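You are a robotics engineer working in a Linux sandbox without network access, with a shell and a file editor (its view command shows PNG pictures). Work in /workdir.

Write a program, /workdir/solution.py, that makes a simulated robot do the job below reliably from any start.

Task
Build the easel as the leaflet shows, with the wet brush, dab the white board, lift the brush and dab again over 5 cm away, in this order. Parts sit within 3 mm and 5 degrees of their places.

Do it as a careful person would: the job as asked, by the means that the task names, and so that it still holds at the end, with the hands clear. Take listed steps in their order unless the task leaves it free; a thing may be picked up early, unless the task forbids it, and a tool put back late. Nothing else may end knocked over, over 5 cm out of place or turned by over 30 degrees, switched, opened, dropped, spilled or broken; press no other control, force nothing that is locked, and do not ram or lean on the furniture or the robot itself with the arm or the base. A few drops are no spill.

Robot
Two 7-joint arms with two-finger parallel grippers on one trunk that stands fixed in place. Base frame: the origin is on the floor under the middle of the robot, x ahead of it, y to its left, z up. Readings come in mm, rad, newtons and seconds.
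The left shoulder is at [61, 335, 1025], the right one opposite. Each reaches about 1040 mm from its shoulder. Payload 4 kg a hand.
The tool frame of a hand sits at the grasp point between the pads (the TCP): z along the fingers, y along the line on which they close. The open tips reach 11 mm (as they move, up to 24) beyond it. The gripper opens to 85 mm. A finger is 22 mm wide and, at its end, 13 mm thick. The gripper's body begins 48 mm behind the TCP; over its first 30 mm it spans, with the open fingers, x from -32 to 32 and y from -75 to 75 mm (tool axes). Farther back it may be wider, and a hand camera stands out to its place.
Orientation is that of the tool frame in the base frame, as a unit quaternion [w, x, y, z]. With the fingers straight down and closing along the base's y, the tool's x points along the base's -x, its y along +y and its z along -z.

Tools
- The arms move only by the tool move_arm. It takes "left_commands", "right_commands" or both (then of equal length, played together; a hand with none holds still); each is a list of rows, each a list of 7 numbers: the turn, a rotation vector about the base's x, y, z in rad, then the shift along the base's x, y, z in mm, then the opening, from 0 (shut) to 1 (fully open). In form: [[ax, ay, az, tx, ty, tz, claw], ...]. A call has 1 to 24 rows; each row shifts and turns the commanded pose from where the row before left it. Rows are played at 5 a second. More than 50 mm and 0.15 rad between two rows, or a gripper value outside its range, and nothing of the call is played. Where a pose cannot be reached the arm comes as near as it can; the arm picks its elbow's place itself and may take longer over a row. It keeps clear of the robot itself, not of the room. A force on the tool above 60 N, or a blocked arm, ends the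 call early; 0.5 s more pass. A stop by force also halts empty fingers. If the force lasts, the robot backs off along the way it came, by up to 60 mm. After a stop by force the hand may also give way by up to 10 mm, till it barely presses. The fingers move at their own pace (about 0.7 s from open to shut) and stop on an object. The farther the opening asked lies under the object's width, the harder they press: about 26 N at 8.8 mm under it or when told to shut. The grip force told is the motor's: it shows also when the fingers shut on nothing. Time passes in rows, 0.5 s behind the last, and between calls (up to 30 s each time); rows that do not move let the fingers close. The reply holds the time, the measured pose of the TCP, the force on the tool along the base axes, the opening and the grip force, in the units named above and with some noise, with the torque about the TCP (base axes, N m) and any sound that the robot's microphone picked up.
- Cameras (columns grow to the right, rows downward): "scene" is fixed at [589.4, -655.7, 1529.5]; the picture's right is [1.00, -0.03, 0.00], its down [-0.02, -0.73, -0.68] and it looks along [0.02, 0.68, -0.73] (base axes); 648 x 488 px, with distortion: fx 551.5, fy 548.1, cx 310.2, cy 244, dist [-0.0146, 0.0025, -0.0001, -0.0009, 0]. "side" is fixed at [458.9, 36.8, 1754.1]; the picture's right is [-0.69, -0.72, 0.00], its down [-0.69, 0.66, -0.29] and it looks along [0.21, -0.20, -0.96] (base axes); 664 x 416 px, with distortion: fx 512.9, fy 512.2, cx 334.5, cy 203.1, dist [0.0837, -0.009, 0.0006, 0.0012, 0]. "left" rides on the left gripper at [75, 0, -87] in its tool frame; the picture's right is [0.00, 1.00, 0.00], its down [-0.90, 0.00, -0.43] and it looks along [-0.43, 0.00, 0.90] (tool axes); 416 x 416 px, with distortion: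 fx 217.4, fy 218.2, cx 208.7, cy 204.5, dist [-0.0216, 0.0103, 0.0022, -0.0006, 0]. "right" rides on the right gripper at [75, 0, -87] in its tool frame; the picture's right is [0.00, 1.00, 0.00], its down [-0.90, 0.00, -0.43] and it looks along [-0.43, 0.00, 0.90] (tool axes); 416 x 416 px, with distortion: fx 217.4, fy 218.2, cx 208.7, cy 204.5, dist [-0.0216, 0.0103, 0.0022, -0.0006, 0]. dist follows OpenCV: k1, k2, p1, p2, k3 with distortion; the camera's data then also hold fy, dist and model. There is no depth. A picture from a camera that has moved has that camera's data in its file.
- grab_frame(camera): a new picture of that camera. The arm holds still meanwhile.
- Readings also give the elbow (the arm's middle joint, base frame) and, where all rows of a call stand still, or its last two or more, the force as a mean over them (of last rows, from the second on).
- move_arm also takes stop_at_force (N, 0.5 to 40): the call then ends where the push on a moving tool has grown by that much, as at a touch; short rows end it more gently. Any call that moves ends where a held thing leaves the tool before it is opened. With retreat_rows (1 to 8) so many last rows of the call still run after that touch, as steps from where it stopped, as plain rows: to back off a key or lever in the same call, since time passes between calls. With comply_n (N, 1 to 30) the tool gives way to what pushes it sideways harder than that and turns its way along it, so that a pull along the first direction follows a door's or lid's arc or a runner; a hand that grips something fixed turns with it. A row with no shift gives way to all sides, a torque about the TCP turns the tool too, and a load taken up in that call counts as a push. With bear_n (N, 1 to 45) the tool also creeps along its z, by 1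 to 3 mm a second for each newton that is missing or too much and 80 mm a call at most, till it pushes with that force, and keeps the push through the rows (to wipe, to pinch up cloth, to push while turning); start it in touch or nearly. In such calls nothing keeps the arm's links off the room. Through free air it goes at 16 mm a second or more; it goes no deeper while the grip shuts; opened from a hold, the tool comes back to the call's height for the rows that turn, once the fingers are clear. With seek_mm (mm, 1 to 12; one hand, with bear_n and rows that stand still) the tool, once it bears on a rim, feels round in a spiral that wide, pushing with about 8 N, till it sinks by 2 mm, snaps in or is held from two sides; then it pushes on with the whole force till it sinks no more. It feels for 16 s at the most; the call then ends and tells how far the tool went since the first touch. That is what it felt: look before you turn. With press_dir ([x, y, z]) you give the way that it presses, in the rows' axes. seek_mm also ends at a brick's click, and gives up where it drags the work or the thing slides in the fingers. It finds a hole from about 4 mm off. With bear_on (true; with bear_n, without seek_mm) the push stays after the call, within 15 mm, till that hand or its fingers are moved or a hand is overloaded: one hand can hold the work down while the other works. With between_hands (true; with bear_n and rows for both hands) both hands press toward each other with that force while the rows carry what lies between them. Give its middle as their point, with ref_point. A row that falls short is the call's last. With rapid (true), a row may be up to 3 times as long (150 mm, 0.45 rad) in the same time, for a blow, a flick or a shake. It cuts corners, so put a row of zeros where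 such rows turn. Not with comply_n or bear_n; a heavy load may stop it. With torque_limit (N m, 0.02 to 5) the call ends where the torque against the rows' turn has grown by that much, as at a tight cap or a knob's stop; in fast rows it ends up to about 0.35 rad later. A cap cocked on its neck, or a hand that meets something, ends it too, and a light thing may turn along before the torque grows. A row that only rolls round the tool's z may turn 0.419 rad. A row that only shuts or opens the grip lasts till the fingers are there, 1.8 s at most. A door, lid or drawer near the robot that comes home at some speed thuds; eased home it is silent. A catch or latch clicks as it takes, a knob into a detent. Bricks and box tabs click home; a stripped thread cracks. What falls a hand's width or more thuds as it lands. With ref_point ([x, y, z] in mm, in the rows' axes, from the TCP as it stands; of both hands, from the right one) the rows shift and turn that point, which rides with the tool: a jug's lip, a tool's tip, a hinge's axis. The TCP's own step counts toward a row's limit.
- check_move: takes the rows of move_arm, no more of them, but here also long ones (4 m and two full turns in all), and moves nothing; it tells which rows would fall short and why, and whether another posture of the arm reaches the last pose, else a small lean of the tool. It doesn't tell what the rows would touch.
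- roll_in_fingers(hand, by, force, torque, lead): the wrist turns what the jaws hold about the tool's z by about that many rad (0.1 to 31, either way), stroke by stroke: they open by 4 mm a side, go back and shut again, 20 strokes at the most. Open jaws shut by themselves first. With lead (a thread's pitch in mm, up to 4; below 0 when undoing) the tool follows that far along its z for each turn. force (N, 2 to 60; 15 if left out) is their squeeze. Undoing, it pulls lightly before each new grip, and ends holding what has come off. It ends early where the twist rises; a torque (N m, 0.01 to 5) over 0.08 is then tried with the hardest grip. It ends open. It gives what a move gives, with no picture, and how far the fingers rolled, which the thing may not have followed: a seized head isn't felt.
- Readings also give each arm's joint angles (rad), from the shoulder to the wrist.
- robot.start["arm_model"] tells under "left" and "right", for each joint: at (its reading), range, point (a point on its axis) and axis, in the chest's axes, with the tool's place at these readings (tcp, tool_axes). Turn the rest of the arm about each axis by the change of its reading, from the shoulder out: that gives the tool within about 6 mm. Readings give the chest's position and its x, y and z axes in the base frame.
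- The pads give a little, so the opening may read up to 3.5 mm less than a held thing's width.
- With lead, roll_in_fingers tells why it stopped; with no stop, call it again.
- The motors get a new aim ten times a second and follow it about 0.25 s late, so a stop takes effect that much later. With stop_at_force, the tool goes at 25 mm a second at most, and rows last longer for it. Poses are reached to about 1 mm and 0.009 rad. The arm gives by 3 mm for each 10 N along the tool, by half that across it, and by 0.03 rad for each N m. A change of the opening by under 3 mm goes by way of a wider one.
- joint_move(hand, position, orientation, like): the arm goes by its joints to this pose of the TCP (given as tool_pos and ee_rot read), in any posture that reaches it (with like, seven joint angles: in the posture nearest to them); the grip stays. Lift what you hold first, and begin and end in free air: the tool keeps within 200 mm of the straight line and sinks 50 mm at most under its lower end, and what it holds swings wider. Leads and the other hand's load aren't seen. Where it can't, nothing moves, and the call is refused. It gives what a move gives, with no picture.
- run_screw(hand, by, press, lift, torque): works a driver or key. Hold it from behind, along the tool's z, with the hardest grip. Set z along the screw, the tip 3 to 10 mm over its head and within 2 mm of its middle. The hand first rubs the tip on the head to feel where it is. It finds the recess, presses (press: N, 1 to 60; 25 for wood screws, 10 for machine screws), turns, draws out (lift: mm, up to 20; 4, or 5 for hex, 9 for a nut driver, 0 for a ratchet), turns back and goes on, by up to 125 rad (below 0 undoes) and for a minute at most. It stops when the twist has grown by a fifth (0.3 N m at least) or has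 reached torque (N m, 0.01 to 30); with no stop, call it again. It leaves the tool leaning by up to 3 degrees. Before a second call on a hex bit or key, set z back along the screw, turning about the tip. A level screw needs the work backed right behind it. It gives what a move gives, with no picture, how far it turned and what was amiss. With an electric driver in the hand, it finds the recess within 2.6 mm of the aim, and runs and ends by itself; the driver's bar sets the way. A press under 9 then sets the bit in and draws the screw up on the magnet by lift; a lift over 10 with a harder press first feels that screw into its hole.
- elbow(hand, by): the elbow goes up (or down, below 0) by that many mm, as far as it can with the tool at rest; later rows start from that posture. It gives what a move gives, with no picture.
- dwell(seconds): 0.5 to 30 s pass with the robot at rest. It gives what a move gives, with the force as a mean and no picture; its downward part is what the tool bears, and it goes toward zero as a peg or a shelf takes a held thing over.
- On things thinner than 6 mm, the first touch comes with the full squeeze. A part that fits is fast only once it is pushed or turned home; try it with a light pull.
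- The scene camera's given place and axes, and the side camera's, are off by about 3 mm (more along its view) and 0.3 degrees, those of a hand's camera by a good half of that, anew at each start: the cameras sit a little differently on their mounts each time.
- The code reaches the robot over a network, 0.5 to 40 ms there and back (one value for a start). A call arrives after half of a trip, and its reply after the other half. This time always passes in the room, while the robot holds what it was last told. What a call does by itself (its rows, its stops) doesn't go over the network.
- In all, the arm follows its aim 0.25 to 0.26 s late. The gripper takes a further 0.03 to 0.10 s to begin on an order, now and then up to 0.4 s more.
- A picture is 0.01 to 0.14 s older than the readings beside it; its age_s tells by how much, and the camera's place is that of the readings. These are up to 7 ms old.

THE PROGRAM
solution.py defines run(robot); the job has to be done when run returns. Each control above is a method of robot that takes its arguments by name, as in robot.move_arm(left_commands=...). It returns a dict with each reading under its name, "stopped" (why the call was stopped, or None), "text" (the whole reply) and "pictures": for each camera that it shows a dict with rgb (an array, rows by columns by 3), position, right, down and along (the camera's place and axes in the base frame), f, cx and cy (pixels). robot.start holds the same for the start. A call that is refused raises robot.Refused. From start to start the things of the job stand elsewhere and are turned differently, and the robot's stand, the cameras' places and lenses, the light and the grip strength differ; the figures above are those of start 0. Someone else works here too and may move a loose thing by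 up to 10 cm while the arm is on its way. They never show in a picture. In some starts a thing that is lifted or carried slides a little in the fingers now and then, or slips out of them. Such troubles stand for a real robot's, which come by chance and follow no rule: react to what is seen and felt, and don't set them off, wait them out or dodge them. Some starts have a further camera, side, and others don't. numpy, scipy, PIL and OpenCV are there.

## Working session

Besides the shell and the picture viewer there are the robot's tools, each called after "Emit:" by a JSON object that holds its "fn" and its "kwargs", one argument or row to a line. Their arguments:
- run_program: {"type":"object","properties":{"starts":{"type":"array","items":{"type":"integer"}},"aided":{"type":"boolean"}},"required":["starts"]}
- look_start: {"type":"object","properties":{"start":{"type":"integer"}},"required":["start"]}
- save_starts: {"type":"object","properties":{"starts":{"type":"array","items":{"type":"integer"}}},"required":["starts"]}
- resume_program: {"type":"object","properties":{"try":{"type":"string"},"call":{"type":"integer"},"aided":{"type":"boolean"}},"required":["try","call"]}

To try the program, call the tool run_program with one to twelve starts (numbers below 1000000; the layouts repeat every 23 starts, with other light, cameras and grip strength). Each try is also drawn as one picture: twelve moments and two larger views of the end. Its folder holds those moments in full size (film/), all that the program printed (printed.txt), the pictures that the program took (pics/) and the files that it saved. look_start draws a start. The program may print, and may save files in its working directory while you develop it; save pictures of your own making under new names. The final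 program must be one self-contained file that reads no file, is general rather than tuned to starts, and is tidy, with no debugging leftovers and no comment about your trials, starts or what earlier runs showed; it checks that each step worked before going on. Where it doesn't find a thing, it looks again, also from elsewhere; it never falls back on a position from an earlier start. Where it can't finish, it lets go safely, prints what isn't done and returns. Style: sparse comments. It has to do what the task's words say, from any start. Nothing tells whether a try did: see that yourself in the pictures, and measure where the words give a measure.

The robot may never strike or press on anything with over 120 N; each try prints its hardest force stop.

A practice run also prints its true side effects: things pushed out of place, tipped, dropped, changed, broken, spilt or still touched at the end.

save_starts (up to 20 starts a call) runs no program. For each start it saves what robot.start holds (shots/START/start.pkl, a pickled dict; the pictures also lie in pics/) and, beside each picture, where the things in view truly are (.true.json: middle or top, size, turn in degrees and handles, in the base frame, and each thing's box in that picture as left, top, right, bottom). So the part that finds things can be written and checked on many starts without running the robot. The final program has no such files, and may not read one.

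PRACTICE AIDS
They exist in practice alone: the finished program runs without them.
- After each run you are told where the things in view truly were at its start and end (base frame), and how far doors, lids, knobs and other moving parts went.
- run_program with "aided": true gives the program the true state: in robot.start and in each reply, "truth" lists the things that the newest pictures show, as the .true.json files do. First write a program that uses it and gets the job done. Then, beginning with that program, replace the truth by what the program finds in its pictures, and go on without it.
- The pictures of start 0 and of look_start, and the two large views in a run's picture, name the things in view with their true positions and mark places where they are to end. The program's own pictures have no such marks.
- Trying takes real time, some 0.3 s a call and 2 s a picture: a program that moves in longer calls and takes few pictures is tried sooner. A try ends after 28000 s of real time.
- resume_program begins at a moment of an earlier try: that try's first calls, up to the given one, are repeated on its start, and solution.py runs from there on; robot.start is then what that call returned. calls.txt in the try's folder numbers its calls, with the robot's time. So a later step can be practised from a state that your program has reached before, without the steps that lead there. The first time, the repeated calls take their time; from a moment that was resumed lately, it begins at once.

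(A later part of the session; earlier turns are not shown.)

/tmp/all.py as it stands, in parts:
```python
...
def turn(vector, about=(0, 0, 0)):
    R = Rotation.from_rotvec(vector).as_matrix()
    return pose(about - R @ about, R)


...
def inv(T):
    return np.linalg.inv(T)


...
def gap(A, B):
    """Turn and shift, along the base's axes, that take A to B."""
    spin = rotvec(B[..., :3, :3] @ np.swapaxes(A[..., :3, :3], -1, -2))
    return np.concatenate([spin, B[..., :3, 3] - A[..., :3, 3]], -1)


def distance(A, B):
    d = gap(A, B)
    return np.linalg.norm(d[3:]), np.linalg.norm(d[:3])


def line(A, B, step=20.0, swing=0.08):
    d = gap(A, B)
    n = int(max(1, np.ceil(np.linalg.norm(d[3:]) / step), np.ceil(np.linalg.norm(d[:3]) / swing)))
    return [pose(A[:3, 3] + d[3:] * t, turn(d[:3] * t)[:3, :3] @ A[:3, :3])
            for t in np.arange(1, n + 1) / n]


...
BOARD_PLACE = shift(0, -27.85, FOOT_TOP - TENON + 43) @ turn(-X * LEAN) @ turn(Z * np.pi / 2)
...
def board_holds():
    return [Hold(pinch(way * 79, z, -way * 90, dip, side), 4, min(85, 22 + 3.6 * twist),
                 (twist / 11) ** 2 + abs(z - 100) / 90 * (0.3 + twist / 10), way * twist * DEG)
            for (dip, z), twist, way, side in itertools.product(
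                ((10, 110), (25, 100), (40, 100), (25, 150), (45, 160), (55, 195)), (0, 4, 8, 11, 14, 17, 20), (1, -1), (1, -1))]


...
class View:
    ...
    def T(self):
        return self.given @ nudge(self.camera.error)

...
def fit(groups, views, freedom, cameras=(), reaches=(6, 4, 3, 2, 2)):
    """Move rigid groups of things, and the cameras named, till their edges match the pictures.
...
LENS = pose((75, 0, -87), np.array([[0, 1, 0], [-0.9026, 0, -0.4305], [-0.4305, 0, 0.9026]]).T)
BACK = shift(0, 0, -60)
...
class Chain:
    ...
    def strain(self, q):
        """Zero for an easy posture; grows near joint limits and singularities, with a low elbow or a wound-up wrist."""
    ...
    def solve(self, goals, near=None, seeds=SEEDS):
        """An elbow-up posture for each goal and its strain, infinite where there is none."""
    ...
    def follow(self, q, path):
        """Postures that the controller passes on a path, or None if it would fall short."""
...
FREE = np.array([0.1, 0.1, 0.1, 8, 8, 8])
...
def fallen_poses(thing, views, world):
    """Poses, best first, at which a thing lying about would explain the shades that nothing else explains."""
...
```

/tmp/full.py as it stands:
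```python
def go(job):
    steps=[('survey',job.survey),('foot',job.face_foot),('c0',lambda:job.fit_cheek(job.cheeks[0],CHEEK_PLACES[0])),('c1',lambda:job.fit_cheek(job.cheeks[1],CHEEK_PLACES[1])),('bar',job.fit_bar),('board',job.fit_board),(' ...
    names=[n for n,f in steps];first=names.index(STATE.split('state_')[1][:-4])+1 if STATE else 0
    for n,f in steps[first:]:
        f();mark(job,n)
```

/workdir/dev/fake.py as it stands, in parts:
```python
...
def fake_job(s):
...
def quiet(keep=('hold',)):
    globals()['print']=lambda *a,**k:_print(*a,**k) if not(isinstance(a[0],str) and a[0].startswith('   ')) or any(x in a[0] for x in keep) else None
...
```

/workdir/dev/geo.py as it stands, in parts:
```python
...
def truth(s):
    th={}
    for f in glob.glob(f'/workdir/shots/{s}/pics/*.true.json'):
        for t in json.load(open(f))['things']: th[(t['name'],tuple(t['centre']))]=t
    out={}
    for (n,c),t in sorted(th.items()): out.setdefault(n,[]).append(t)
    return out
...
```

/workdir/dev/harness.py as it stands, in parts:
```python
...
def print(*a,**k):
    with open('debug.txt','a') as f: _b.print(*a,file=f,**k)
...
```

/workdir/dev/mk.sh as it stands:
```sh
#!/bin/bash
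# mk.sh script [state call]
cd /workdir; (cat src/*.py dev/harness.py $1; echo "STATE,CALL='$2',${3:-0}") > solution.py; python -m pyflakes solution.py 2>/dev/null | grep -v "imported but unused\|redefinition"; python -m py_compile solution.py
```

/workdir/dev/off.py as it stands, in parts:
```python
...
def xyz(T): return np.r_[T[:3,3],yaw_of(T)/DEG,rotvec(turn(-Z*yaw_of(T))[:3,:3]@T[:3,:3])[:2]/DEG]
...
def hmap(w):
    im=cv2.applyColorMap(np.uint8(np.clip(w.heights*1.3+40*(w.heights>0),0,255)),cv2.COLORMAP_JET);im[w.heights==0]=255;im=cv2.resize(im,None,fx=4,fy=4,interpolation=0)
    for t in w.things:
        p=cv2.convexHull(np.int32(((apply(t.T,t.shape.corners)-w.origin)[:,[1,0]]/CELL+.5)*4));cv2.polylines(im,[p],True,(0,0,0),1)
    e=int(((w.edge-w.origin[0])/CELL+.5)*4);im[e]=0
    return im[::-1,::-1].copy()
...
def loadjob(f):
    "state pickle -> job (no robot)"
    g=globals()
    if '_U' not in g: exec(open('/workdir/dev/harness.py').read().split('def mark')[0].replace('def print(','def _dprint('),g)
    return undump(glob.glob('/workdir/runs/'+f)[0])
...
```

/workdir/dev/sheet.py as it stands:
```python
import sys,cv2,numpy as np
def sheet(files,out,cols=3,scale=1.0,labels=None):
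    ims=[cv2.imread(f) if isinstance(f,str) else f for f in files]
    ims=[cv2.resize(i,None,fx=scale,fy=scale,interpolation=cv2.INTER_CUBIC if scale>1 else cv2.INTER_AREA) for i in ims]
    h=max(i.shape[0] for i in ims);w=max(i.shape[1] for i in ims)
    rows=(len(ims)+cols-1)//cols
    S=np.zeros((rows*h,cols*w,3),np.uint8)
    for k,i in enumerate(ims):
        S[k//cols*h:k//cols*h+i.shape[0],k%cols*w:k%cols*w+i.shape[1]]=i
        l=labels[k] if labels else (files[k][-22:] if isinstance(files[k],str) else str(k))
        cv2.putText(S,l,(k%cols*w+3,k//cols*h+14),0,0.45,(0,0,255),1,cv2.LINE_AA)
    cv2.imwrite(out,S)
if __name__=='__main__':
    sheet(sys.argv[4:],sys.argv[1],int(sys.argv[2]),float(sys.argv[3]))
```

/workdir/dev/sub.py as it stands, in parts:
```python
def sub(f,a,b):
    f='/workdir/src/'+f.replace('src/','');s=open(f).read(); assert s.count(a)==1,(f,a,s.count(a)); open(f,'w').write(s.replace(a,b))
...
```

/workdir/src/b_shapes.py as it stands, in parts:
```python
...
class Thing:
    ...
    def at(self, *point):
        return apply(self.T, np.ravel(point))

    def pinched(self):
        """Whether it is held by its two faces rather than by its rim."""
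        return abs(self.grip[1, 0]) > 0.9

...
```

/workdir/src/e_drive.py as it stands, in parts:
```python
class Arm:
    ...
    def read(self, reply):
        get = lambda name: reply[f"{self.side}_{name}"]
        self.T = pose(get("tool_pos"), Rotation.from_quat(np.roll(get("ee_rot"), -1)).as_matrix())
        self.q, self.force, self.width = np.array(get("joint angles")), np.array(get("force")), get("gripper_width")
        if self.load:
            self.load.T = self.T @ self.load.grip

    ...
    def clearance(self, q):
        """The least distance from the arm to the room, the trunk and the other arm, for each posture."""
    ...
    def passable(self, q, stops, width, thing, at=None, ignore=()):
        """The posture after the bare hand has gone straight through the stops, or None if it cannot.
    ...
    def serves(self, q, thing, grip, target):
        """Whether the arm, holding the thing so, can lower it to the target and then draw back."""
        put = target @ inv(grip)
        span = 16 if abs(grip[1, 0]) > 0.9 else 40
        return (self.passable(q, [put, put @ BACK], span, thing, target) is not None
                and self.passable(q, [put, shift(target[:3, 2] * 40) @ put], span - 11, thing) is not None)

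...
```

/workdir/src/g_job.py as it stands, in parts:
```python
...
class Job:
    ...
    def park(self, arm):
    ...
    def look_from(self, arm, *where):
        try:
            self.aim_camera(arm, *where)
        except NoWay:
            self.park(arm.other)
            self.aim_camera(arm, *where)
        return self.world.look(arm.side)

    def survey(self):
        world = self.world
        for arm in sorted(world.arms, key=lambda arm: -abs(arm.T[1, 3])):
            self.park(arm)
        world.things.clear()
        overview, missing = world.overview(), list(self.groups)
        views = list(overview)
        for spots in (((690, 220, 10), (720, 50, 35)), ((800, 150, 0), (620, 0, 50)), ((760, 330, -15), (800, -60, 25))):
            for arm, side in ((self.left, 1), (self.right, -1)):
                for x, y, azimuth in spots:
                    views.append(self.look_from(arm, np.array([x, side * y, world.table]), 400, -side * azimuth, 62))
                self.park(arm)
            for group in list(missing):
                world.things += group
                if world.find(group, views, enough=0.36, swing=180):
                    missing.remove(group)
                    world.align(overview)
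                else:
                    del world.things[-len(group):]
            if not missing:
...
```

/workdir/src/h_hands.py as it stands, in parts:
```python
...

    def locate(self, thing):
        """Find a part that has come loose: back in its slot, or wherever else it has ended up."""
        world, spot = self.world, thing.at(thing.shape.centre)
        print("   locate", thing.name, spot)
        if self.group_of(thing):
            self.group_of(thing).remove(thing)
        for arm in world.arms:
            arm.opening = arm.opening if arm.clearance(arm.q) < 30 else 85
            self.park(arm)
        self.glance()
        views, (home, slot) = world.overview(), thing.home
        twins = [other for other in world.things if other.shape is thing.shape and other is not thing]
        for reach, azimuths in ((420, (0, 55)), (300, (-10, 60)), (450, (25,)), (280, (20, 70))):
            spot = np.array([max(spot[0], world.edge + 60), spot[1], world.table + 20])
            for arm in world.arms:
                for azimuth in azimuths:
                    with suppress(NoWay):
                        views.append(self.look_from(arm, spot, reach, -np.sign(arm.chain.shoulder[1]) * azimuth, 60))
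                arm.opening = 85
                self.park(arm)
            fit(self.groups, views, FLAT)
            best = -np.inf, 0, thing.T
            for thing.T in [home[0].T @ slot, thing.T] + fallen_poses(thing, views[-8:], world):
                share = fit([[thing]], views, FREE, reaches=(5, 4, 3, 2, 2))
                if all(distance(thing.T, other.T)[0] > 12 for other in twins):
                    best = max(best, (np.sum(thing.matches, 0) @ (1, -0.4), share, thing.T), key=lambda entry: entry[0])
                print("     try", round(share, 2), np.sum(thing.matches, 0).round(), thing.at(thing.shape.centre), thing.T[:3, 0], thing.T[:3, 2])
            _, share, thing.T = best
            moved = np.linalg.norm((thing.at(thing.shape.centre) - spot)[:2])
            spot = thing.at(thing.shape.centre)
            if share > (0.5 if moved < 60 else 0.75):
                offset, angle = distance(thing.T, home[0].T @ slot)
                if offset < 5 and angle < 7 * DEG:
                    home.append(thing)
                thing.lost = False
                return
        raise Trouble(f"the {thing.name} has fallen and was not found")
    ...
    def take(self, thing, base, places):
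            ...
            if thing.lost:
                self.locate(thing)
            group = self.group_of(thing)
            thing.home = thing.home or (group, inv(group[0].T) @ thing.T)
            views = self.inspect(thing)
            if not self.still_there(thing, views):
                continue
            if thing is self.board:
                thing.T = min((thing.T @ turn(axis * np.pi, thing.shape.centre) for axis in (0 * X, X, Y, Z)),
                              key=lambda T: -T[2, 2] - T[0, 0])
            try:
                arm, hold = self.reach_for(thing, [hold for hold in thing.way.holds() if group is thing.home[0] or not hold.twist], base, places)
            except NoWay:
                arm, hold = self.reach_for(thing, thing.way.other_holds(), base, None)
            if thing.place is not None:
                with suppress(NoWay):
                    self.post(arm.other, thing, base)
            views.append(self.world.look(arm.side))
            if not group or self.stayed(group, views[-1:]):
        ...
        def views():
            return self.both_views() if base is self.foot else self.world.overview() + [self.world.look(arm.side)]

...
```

```bash
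cd /workdir; cat dev/fake.py; cat > /tmp/h41.py <<'E'
exec(open('/workdir/dev/off.py').read())
job=loadjob('041_start41/state_bar.pkl');w=job.world
print([ (t.name,xyz(t.T)) for t in w.things])
for a in w.arms: print(a.side,a.q,a.T[:3,3])
thing=job.board;base=job.foot;places=[BOARD_PLACE]
thing.T=min((thing.T @ turn(axis * np.pi, thing.shape.centre) for axis in (0 * X, X, Y, Z)),key=lambda T: -T[2, 2] - T[0, 0])
holds=board_holds();spec=list(itertools.product(((10, 110), (25, 100), (40, 100), (25, 150), (45, 160), (55, 195)), (0, 4, 8, 11, 14, 17, 20), (1, -1), (1, -1)))
picks=np.array([thing.T @ turn(Z * hold.twist) @ inv(hold.grip) for hold in holds]);puts=np.array([base.T@BOARD_PLACE@inv(h.grip) for h in holds])
lift=job.lift(thing)
for arm in w.arms:
    qp,sp=arm.chain.solve(picks);qu,su=arm.chain.solve(puts)
    c=np.array([h.cost for h in holds])+sp+su+0.3*np.linalg.norm(gap(picks, puts)[:, :3], axis=1)
    for i in np.argsort(c)[:25]:
        if not np.isfinite(c[i]): break
        h=holds[i];arm.opening=h.opening
        q0=arm.chain.solve([picks[i]@BACK])
        q=arm.passable(q0[0][0],[picks[i]@BACK,picks[i]],h.opening,thing,thing.T)
        q2=arm.passable(q,[picks[i],lift@picks[i]],h.span,thing,ignore=[job.block])
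        d=q2 is not None and arm.chain.follow(q2,line(lift@picks[i],lift@puts[i],35,.12)) is not None
        print(arm.side,i,spec[i],round(c[i],1),round(h.cost,1),round(sp[i],1),round(su[i],1),'back',q0[1].round(1),arm.clearance(q0[0][0]).round(),q is not None,q2 is not None,d,arm.serves(qu[i],thing,h.grip,base.T@BOARD_PLACE))
cv2.imwrite('/workdir/out/p.png',hmap(w))
E
python /tmp/h41.py
```

```text
# kinematic stand-in for the robot: planning checks without pictures
exec(open('/workdir/dev/off.py').read())
import geo,traceback
class Fake:
    Refused=ValueError
    def __init__(s,start):
        s.start=start;s.n=0;s.rows=0;s.held=0;s.thick=0
        s.ch={k:Chain(start,k) for k in('left','right')};s.q={k:np.array(start[k+'_joint angles']) for k in s.ch};s.w={k:85. for k in s.ch}
    def reply(s):
        s.n+=1;r={'stopped':None}
        for k,c in s.ch.items():
            T=c.forward(s.q[k])[0];r.update({k+'_tool_pos':T[:3,3],k+'_ee_rot':np.roll(Rotation.from_matrix(T[:3,:3]).as_quat(),1),k+'_joint angles':s.q[k],k+'_force':np.zeros(3),k+'_gripper_width':s.w[k]})
        return r
    def move_arm(s,ref_point=None,**k):
        ref=None if ref_point is None else s.ch['right'].forward(s.q['right'])[0][:3,3]+ref_point
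        for a,c in s.ch.items():
            T=c.forward(s.q[a])[0];p=ref
            for row in k.get(a+'_commands',[]):
                row=np.array(row);s.rows+=1;s.held+=row[6]==0 and not k.get('between_hands') and s.thick>0
                assert np.linalg.norm(row[:3])<=.15 and np.linalg.norm(row[3:6])<=50 and 0<=row[6]<=1,row
                T=shift(row[3:6])@turn(row[:3],T[:3,3] if p is None else p)@T
                if p is not None: p=p+row[3:6]
                for _ in range(4): s.q[a]=c.step(s.q[a],T)[0]
                s.w[a]=max(row[6]*85,s.thick)
        return s.reply()
    def joint_move(s,hand,position,orientation,like): s.q[hand]=np.array(like);_print('  JOINT MOVE');return s.reply()
    def dwell(s,**k): return s.reply()
    def elbow(s,hand,by):
        c=s.ch[hand];T=c.forward(s.q[hand])[0];qq=c.solve([T])[0][0];q=s.q[hand]
        for _ in range(30): q=c.step(q,T,.2*(qq-q))[0]
        for _ in range(3): q=c.step(q,T)[0]
        s.q[hand]=q;return s.reply()
def fake_job(s):
    st=pickle.load(open(f'/workdir/shots/{s}/start.pkl','rb'));rb=Fake(st);job=Job(rb);w=job.world;G,T=layout(s)
    for a,b in zip(sum(job.groups,[]),sum(G,[])): a.T=b.T
    w.things=sum(job.groups,[])
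    cells=w.cells();H=np.zeros(w.size[:2])
    vs=[View(st['pictures'][c],w.cameras[c],w) for c in w.fixed];w.align(vs);w.map_clutter(vs)
    far=cells[:,:,0,0]>900;H[far]=w.heights[far]
    for n,L in T.items():
        if n in('easel foot','easel cheek','cross bar','white board','wet brush','brush rest','easel parts holder','white board holder','leaflet'): continue
        for t in L:
            l=apply(inv(P(t,0)),cells[:,:,0]);m=(np.abs(l[...,0])<t['size'][0]/2+6)&(np.abs(l[...,1])<t['size'][1]/2+6);H[m]=np.maximum(H[m],t['foot_top_z'][1]-740+8)
    w.heights=H;w.room=distance_transform_edt(cells[...,2]-w.table>H[...,None])*CELL-CELL/2
    w.look=lambda n:None
    for n in('stayed','glance','sits_well','check_load','measure_grip','settle_in_slot','still_there'): setattr(job,n,lambda *a,**k:True)
    job.paint_mark=lambda v,a:np.array([0,a,0]);job.draw_bar_in=lambda *a:None
    shut=job.shut_on
    def shut2(arm,thing,hold):
        rb.thick=hold.span;return shut(arm,thing,hold)
    job.shut_on=shut2;job.misplacement=lambda *a:np.zeros(6)
    return job
_fit=fit
def fit(groups,views,*a,**k):
    return _fit(groups,views,*a,**k) if views and views[0] is not None else 1.0
_print=print
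def quiet(keep=('hold',)):
    globals()['print']=lambda *a,**k:_print(*a,**k) if not(isinstance(a[0],str) and a[0].startswith('   ')) or any(x in a[0] for x in keep) else None
def whole(job,after=lambda n:None):
    for n,(_,f) in list(zip('survey foot c0 c1 bar board d0 d1 back check'.split(),job.steps()))[1:]:
        f();after(n)
def culprit(a,q):
    c,r=a.balls(q);w=a.world;d=w.clearance(c)-r;k=d.argmin()
    who=min(w.things,key=lambda t:1e9 if t.holder else t.shape.clearance(apply(inv(t.T),c[k])))
    return f'{a.clearance(q):.0f} (room {d[k]:.0f} ball {k}/{len(d)} tool {apply(inv(a.chain.forward(q)[0]),c[k]).round()} near {who.name} {apply(inv(who.T),c[k]).round()})'
def why(e):
    tb=e.__traceback__;fr=None
    while tb:
        if tb.tb_frame.f_code.co_name=='plan': fr=tb.tb_frame
        tb=tb.tb_next
    if not fr: return
    L=dict(fr.f_locals);L['q']=L['easiest'][0];L['total']=L['easiest'][1]+L['costs'];a=L['self'];i=np.argmin(L['total']);q=L['q'][i];goal=L['goals'][i]
    _print('  here',culprit(a,a.q),a.q,'\n  goal',culprit(a,q),q,'strain',L['total'][i].round(1),'check',L['check'] and L['check'](i,q))
    if not np.isfinite(L['total'][i]): return
    free=a.free_test(q,L['margin'],0)
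    _print('  ways',[len(a.ways_out(T,qq,free)[0]) for T,qq in((a.T,a.q),(goal,q))],end=' ')
    for p in itertools.islice(a.routes(goal,q,free),10):
        Q=a.chain.follow(a.q,p);_print('F' if Q is None else f'{a.clearance(Q).min():.0f}/{a.clearance(np.linspace(np.vstack([a.q,Q[:-1]]),Q,5)).min():.0f}',end=' ')
    _print()
[('foot', array([569.55, -31.92, 740.45, -88.87,   0.  ,  -0.  ])), ('parts tray', array([ 596.81,  173.14,  740.45, -106.02,   -0.  ,    0.  ])), ('cheek', array([570.44, -76.91, 746.45, -88.87,   0.  ,  -0.  ])), ('cheek', array([568.66,  13.07, 746.45, -88.87,   0.  ,  -0.  ])), ('cross bar', array([ 599.79,  -31.32,  808.45, -178.87,    0.  ,    0.  ])), ('board holder', array([ 851.15, -280.07,  740.45,  -21.08,    0.  ,    0.  ])), ('board', array([ 851.15, -280.07,  746.45,  -21.08,    0.  ,    0.  ])), ('brush rest', array([ 595.76, -283.9 ,  740.45,  177.95,    0.  ,   -0.  ])), ('brush', array([ 595.76, -283.9 ,  768.45,  177.95,    0.  ,   -0.  ]))]
left [ 0.45  0.98 -0.42  0.81  0.34  1.41  0.81] [598.4 -31.4 900.2]
right [ 1.64  0.86  0.59  2.21 -1.38 -0.64  0.07] [456.4 -23.  872.9]
right 63 ((40, 100), 4, -1, -1) 0.8 0.1 0.4 0.1 back [0.3] -28.0 False False False True
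right 62 ((40, 100), 4, -1, 1) 0.8 0.1 0.4 0.1 back [0.3] -28.0 False False False True
right 35 ((25, 100), 4, -1, -1) 1.0 0.1 0.5 0.1 back [0.4] -22.0 False False False False
right 34 ((25, 100), 4, -1, 1) 1.0 0.1 0.5 0.1 back [0.4] -22.0 False False False False
right 67 ((40, 100), 8, -1, -1) 1.0 0.5 0.2 0.1 back [0.1] -21.0 False False False True
right 66 ((40, 100), 8, -1, 1) 1.0 0.5 0.2 0.1 back [0.1] -21.0 False False False True
right 39 ((25, 100), 8, -1, -1) 1.1 0.5 0.3 0.1 back [0.2] -23.0 False False False False
right 38 ((25, 100), 8, -1, 1) 1.1 0.5 0.3 0.1 back [0.2] -23.0 False False False False
right 91 ((25, 150), 4, -1, -1) 1.2 0.5 0.4 0.1 back [0.3] -23.0 False False False True
right 90 ((25, 150), 4, -1, 1) 1.2 0.5 0.4 0.1 back [0.3] -23.0 False False False True
right 119 ((45, 160), 4, -1, -1) 1.2 0.6 0.4 0.1 back [0.4] -14.0 False False False True
right 118 ((45, 160), 4, -1, 1) 1.2 0.6 0.4 0.1 back [0.4] -14.0 False False False True
right 71 ((40, 100), 11, -1, -1) 1.4 1.0 0.1 0.1 back [0.1] -23.0 False False False True
right 70 ((40, 100), 11, -1, 1) 1.4 1.0 0.1 0.1 back [0.1] -23.0 False False False True
right 7 ((10, 110), 4, -1, -1) 1.5 0.2 1.0 0.1 back [1.] -44.0 False False False False
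right 6 ((10, 110), 4, -1, 1) 1.5 0.2 1.0 0.1 back [1.] -44.0 False False False False
right 11 ((10, 110), 8, -1, -1) 1.5 0.7 0.6 0.1 back [0.5] -50.0 False False False False
right 43 ((25, 100), 11, -1, -1) 1.5 1.0 0.2 0.1 back [0.2] -19.0 False False False False
right 10 ((10, 110), 8, -1, 1) 1.5 0.7 0.6 0.1 back [0.5] -50.0 False False False False
right 42 ((25, 100), 11, -1, 1) 1.5 1.0 0.2 0.1 back [0.2] -19.0 False False False False
right 59 ((40, 100), 0, -1, -1) 1.6 0.0 1.3 0.1 back [1.5] -37.0 False False False True
right 58 ((40, 100), 0, -1, 1) 1.6 0.0 1.3 0.1 back [1.5] -37.0 False False False True
right 95 ((25, 150), 8, -1, -1) 1.6 1.1 0.2 0.1 back [0.2] -24.0 False False False True
right 94 ((25, 150), 8, -1, 1) 1.6 1.1 0.2 0.1 back [0.2] -24.0 False False False True
right 123 ((45, 160), 8, -1, -1) 1.6 1.3 0.1 0.1 back [0.1] -13.0 False False False True
```

View /workdir/out/p.png

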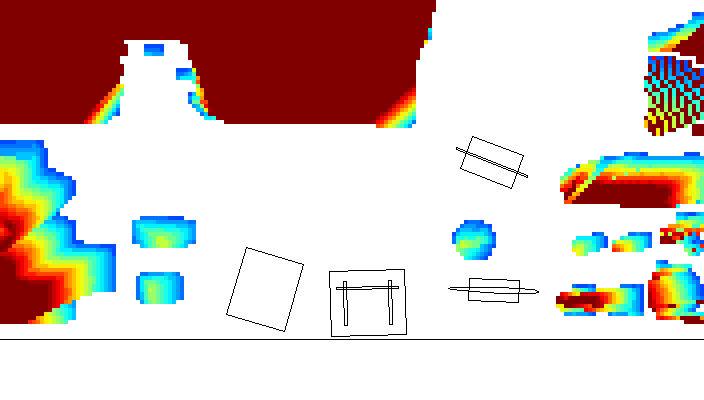

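View /workdir/runs/041_start41/film.png

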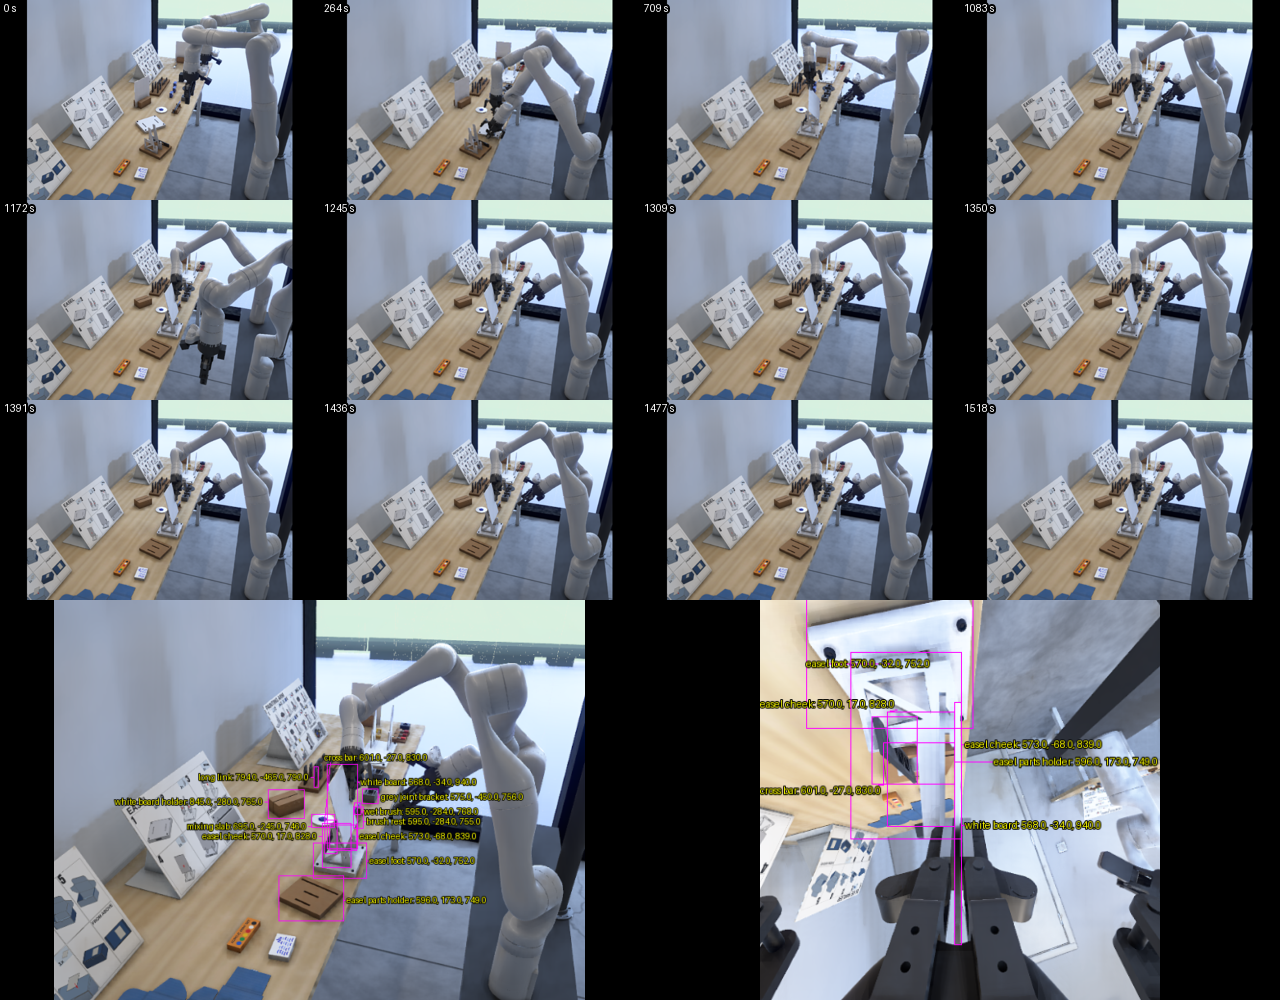

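```bash
cd /workdir; cat > /tmp/tall.py <<'E'
import sys;sys.path.insert(0,'/workdir/dev')
import geo
for s in range(23):
    T=geo.truth(s);o=[]
    for n,L in T.items():
        for t in L:
            if t['foot_top_z'][1]>740+150 and n not in('white board','easel cheek'): o.append((n,[round(x) for x in t['centre'][:2]],round(t['foot_top_z'][1]-740)))
    print(s,[round(x) for x in T['white board'][0]['centre'][:2]],round(T['white board'][0]['yaw']),o)
E
python /tmp/tall.py; cat dev/plan.py; cat dev/all.sh
```

```text
0 [841, -190] -93 []
1 [839, -41] -95 []
2 [809, -154] -94 []
3 [824, -146] -118 []
4 [843, -146] -98 []
5 [805, -140] -90 []
6 [800, -193] -85 []
7 [840, -238] -111 []
8 [823, -279] -126 []
9 [854, -189] -93 []
10 [806, -225] -108 []
11 [818, -227] -112 []
12 [893, -163] -55 []
13 [829, -160] -85 []
14 [816, 36] -93 []
15 [847, -246] -93 []
16 [831, -15] -56 []
17 [819, -272] -74 []
18 [850, -281] -111 []
19 [844, -113] -100 []
20 [839, -179] -89 []
21 [804, -129] -75 []
22 [871, -253] -118 []
exec(open('/workdir/dev/fake.py').read());quiet(())
for s in map(int,sys.argv[1:]):
    job=fake_job(s);w=job.world;t0=time.time();out=[];h=[0,t0]
    def after(n):
        out.append(f'{n}:{time.time()-h[1]:.0f}s/{w.robot.held-h[0]}');h[:]=w.robot.held,time.time()
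    seat=job.seat
    def seat2(t,g): out.append(t.holder.side[0]);return seat(t,g)
    job.seat=seat2
    try:
        for a in w.arms: job.park(a)
        whole(job,after)
    except Trouble as e: out.append(f'FAIL {e} '+'>'.join(f.name for f in traceback.extract_tb(e.__traceback__)[2:]));why(e)
    print(s,*out,w.robot.n,w.robot.rows,flush=True)
export OMP_NUM_THREADS=1 OPENBLAS_NUM_THREADS=1; f=$1; shift; A=("$@"); [ ${#A[@]} = 0 ] && A=($(seq 0 22)); h=$(( (${#A[@]}+1)/2 ))
(python $f ${A[@]:0:$h} > /tmp/o1 2>&1 & sleep 1; python $f ${A[@]:$h} > /tmp/o2 2>&1; wait); cat /tmp/o1 /tmp/o2
```

```bash
cd /workdir; python - <<'E'
import sys;sys.path.insert(0,'dev')
from sub import sub
sub('src/g_job.py','''        for spots in (((690, 220, 10), (720, 50, 35)), ((800, 150, 0), (620, 0, 50)), ((760, 330, -15), (800, -60, 25))):
            for arm, side in ((self.left, 1), (self.right, -1)):
                for x, y, azimuth in spots:
                    views.append(self.look_from(arm, np.array([x, side * y, world.table]), 400, -side * azimuth, 62))
''','''        for spots in (((750, 350, 60), (690, 220, 10), (720, 50, 35)), ((800, 150, 0), (620, 0, 50)),
                      ((760, 330, -15), (800, -60, 25))):
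            for arm, side in ((self.left, 1), (self.right, -1)):
                for x, y, azimuth in spots:
                    with suppress(NoWay):
                        views.append(self.look_from(arm, np.array([x, side * y, world.table]), 400, -side * azimuth, 62))
''')
E
cat dev/sub.py; cat > /tmp/sv.py <<'E'
exec(open('/workdir/dev/fake.py').read());quiet(())
for s in map(int,sys.argv[1:]):
    job=fake_job(s);w=job.world;w.room=None;w.things=[];out=[]
    for a in sorted(w.arms, key=lambda arm: -abs(arm.T[1, 3])): job.park(a)
    for arm,side in((job.left,1),(job.right,-1)):
        for x,y,az in((750, 350, 60), (690, 220, 10), (720, 50, 35)):
            r=w.robot.rows
            try:
                job.look_from(arm,np.array([x,side*y,740.]),400,-side*az,62);c=arm.T@LENS
                out.append(f'{c[:3,3].round()} {w.robot.rows-r} s{arm.chain.strain(arm.q):.1f}' if az==60 else w.robot.rows-r)
            except NoWay: out.append('NOWAY')
        job.park(arm)
    print(s,*out,flush=True)
E
bash dev/all.sh /tmp/sv.py
```

```text
def sub(f,a,b):
    f='/workdir/src/'+f.replace('src/','');s=open(f).read(); assert s.count(a)==1,(f,a,s.count(a)); open(f,'w').write(s.replace(a,b))
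def between(f,a,b,new):
    f='/workdir/src/'+f;s=open(f).read();i=s.index(a);j=s.index(b,i) if b else len(s);open(f,'w').write(s[:i]+new+s[j:])
0 [ 688.  457. 1121.] 11 s0.0 9 5 [ 688. -457. 1120.] 11 s0.0 9 5
1 [ 688.  457. 1120.] 11 s0.0 9 5 [ 689. -457. 1120.] 11 s0.0 9 5
2 [ 688.  457. 1120.] 14 s0.0 9 5 [ 688. -457. 1120.] 11 s0.0 9 5
3 [ 688.  457. 1120.] 11 s0.0 9 5 [ 688. -457. 1121.] 11 s0.0 9 5
4 [ 688.  457. 1120.] 14 s0.0 9 5 [ 688. -457. 1120.] 11 s0.0 9 5
5 [ 688.  457. 1120.] 14 s0.0 9 5 [ 688. -457. 1120.] 11 s0.0 9 5
6 [ 688.  457. 1120.] 11 s0.0 9 5 [ 688. -457. 1121.] 11 s0.0 9 5
7 [ 688.  457. 1120.] 11 s0.0 9 5 [ 688. -458. 1120.] 11 s0.0 9 5
8 [ 689.  457. 1120.] 11 s0.0 9 5 [ 688. -457. 1120.] 14 s0.0 9 5
9 [ 688.  457. 1120.] 14 s0.0 9 5 [ 689. -457. 1120.] 11 s0.0 9 5
10 [ 688.  457. 1120.] 11 s0.0 9 5 [ 688. -457. 1121.] 11 s0.0 9 5
11 [ 688.  457. 1120.] 14 s0.0 9 5 [ 688. -457. 1120.] 11 s0.0 9 5
12 [ 688.  457. 1120.] 11 s0.0 9 5 [ 688. -457. 1120.] 14 s0.0 9 5
13 [ 688.  457. 1120.] 11 s0.0 9 5 [ 688. -457. 1120.] 11 s0.0 9 5
14 [ 688.  457. 1121.] 11 s0.0 9 5 [ 688. -457. 1120.] 11 s0.0 9 5
15 [ 688.  457. 1120.] 11 s0.0 9 5 [ 689. -458. 1120.] 11 s0.0 9 5
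16 [ 688.  457. 1120.] 11 s0.0 9 5 [ 688. -457. 1120.] 11 s0.0 9 5
17 [ 688.  457. 1120.] 11 s0.0 9 5 [ 688. -457. 1120.] 11 s0.0 9 5
18 [ 688.  457. 1120.] 11 s0.0 9 5 [ 688. -457. 1120.] 14 s0.0 9 5
19 [ 688.  458. 1120.] 11 s0.0 9 5 [ 688. -457. 1120.] 11 s0.0 9 5
20 [ 688.  457. 1120.] 11 s0.0 9 5 [ 688. -457. 1120.] 11 s0.0 9 5
21 [ 688.  457. 1120.] 11 s0.0 9 5 [ 688. -457. 1120.] 11 s0.0 9 5
22 [ 688.  457. 1120.] 11 s0.0 9 5 [ 688. -457. 1120.] 11 s0.0 9 5
```

```bash
cd /workdir; python - <<'E'
import sys;sys.path.insert(0,'dev')
from sub import sub
sub('src/g_job.py','(750, 350, 60)','(760, 410, 60)')
sub('src/h_hands.py','''            best = -np.inf, 0, thing.T
            for thing.T in [home[0].T @ slot, thing.T] + fallen_poses(thing, views[-8:], world):
                share = fit([[thing]], views, FREE, reaches=(5, 4, 3, 2, 2))
                if all(distance(thing.T, other.T)[0] > 12 for other in twins):
                    best = max(best, (np.sum(thing.matches, 0) @ (1, -0.4), share, thing.T), key=lambda entry: entry[0])
                print("     try", round(share, 2), np.sum(thing.matches, 0).round(), thing.at(thing.shape.centre), thing.T[:3, 0], thing.T[:3, 2])
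            _, share, thing.T = best
''','''            self.best_fit(thing, [home[0].T @ slot, thing.T] + fallen_poses(thing, views[-8:], world), views)
            share = self.best_fit(thing, thing.half_turns(), views)
''')
sub('src/h_hands.py','''        twins = [other for other in world.things if other.shape is thing.shape and other is not thing]
''','')
sub('src/h_hands.py','''    def locate(self, thing):
''','''    def best_fit(self, thing, poses, views):
        """Fit a loose thing from each of the poses and keep the best; returns the share of its edges seen there."""
        twins = [other for other in self.world.things if other.shape is thing.shape and other is not thing]
        best = -np.inf, 0, thing.T
        for thing.T in poses:
            share = fit([[thing]], views, FREE, reaches=(5, 4, 3, 2, 2))
            if all(distance(thing.T, other.T)[0] > 12 for other in twins):
                best = max(best, (np.sum(thing.matches, 0) @ (1, -0.4), share, thing.T), key=lambda entry: entry[0])
            print("     try", round(share, 2), np.sum(thing.matches, 0).round(), thing.at(thing.shape.centre), thing.T[:3, 0], thing.T[:3, 2])
        _, share, thing.T = best
        return share

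    def locate(self, thing):
''')
sub('src/h_hands.py','''                thing.T = min((thing.T @ turn(axis * np.pi, thing.shape.centre) for axis in (0 * X, X, Y, Z)),
                              key=lambda T: -T[2, 2] - T[0, 0])
''','''                thing.T = max(thing.half_turns(), key=lambda T: T[2, 2] + T[0, 0])
''')
sub('src/b_shapes.py','''    def pinched(self):
''','''    def half_turns(self):
        return [self.T @ turn(axis * np.pi, self.shape.centre) for axis in (0 * X, X, Y, Z)]

    def pinched(self):
''')
E
sed -i 's/(750, 350, 60)/(760, 410, 60)/' /tmp/sv.py; python /tmp/sv.py 0 7 18; dev/mk.sh dev/full.py
```

```text
0 [ 698.  517. 1121.] 11 s0.1 11 5 [ 698. -517. 1120.] 11 s0.1 11 5
7 [ 698.  517. 1120.] 11 s0.1 11 5 [ 698. -518. 1120.] 11 s0.1 11 5
18 [ 698.  517. 1120.] 11 s0.1 11 5 [ 698. -517. 1120.] 14 s0.1 11 5
```

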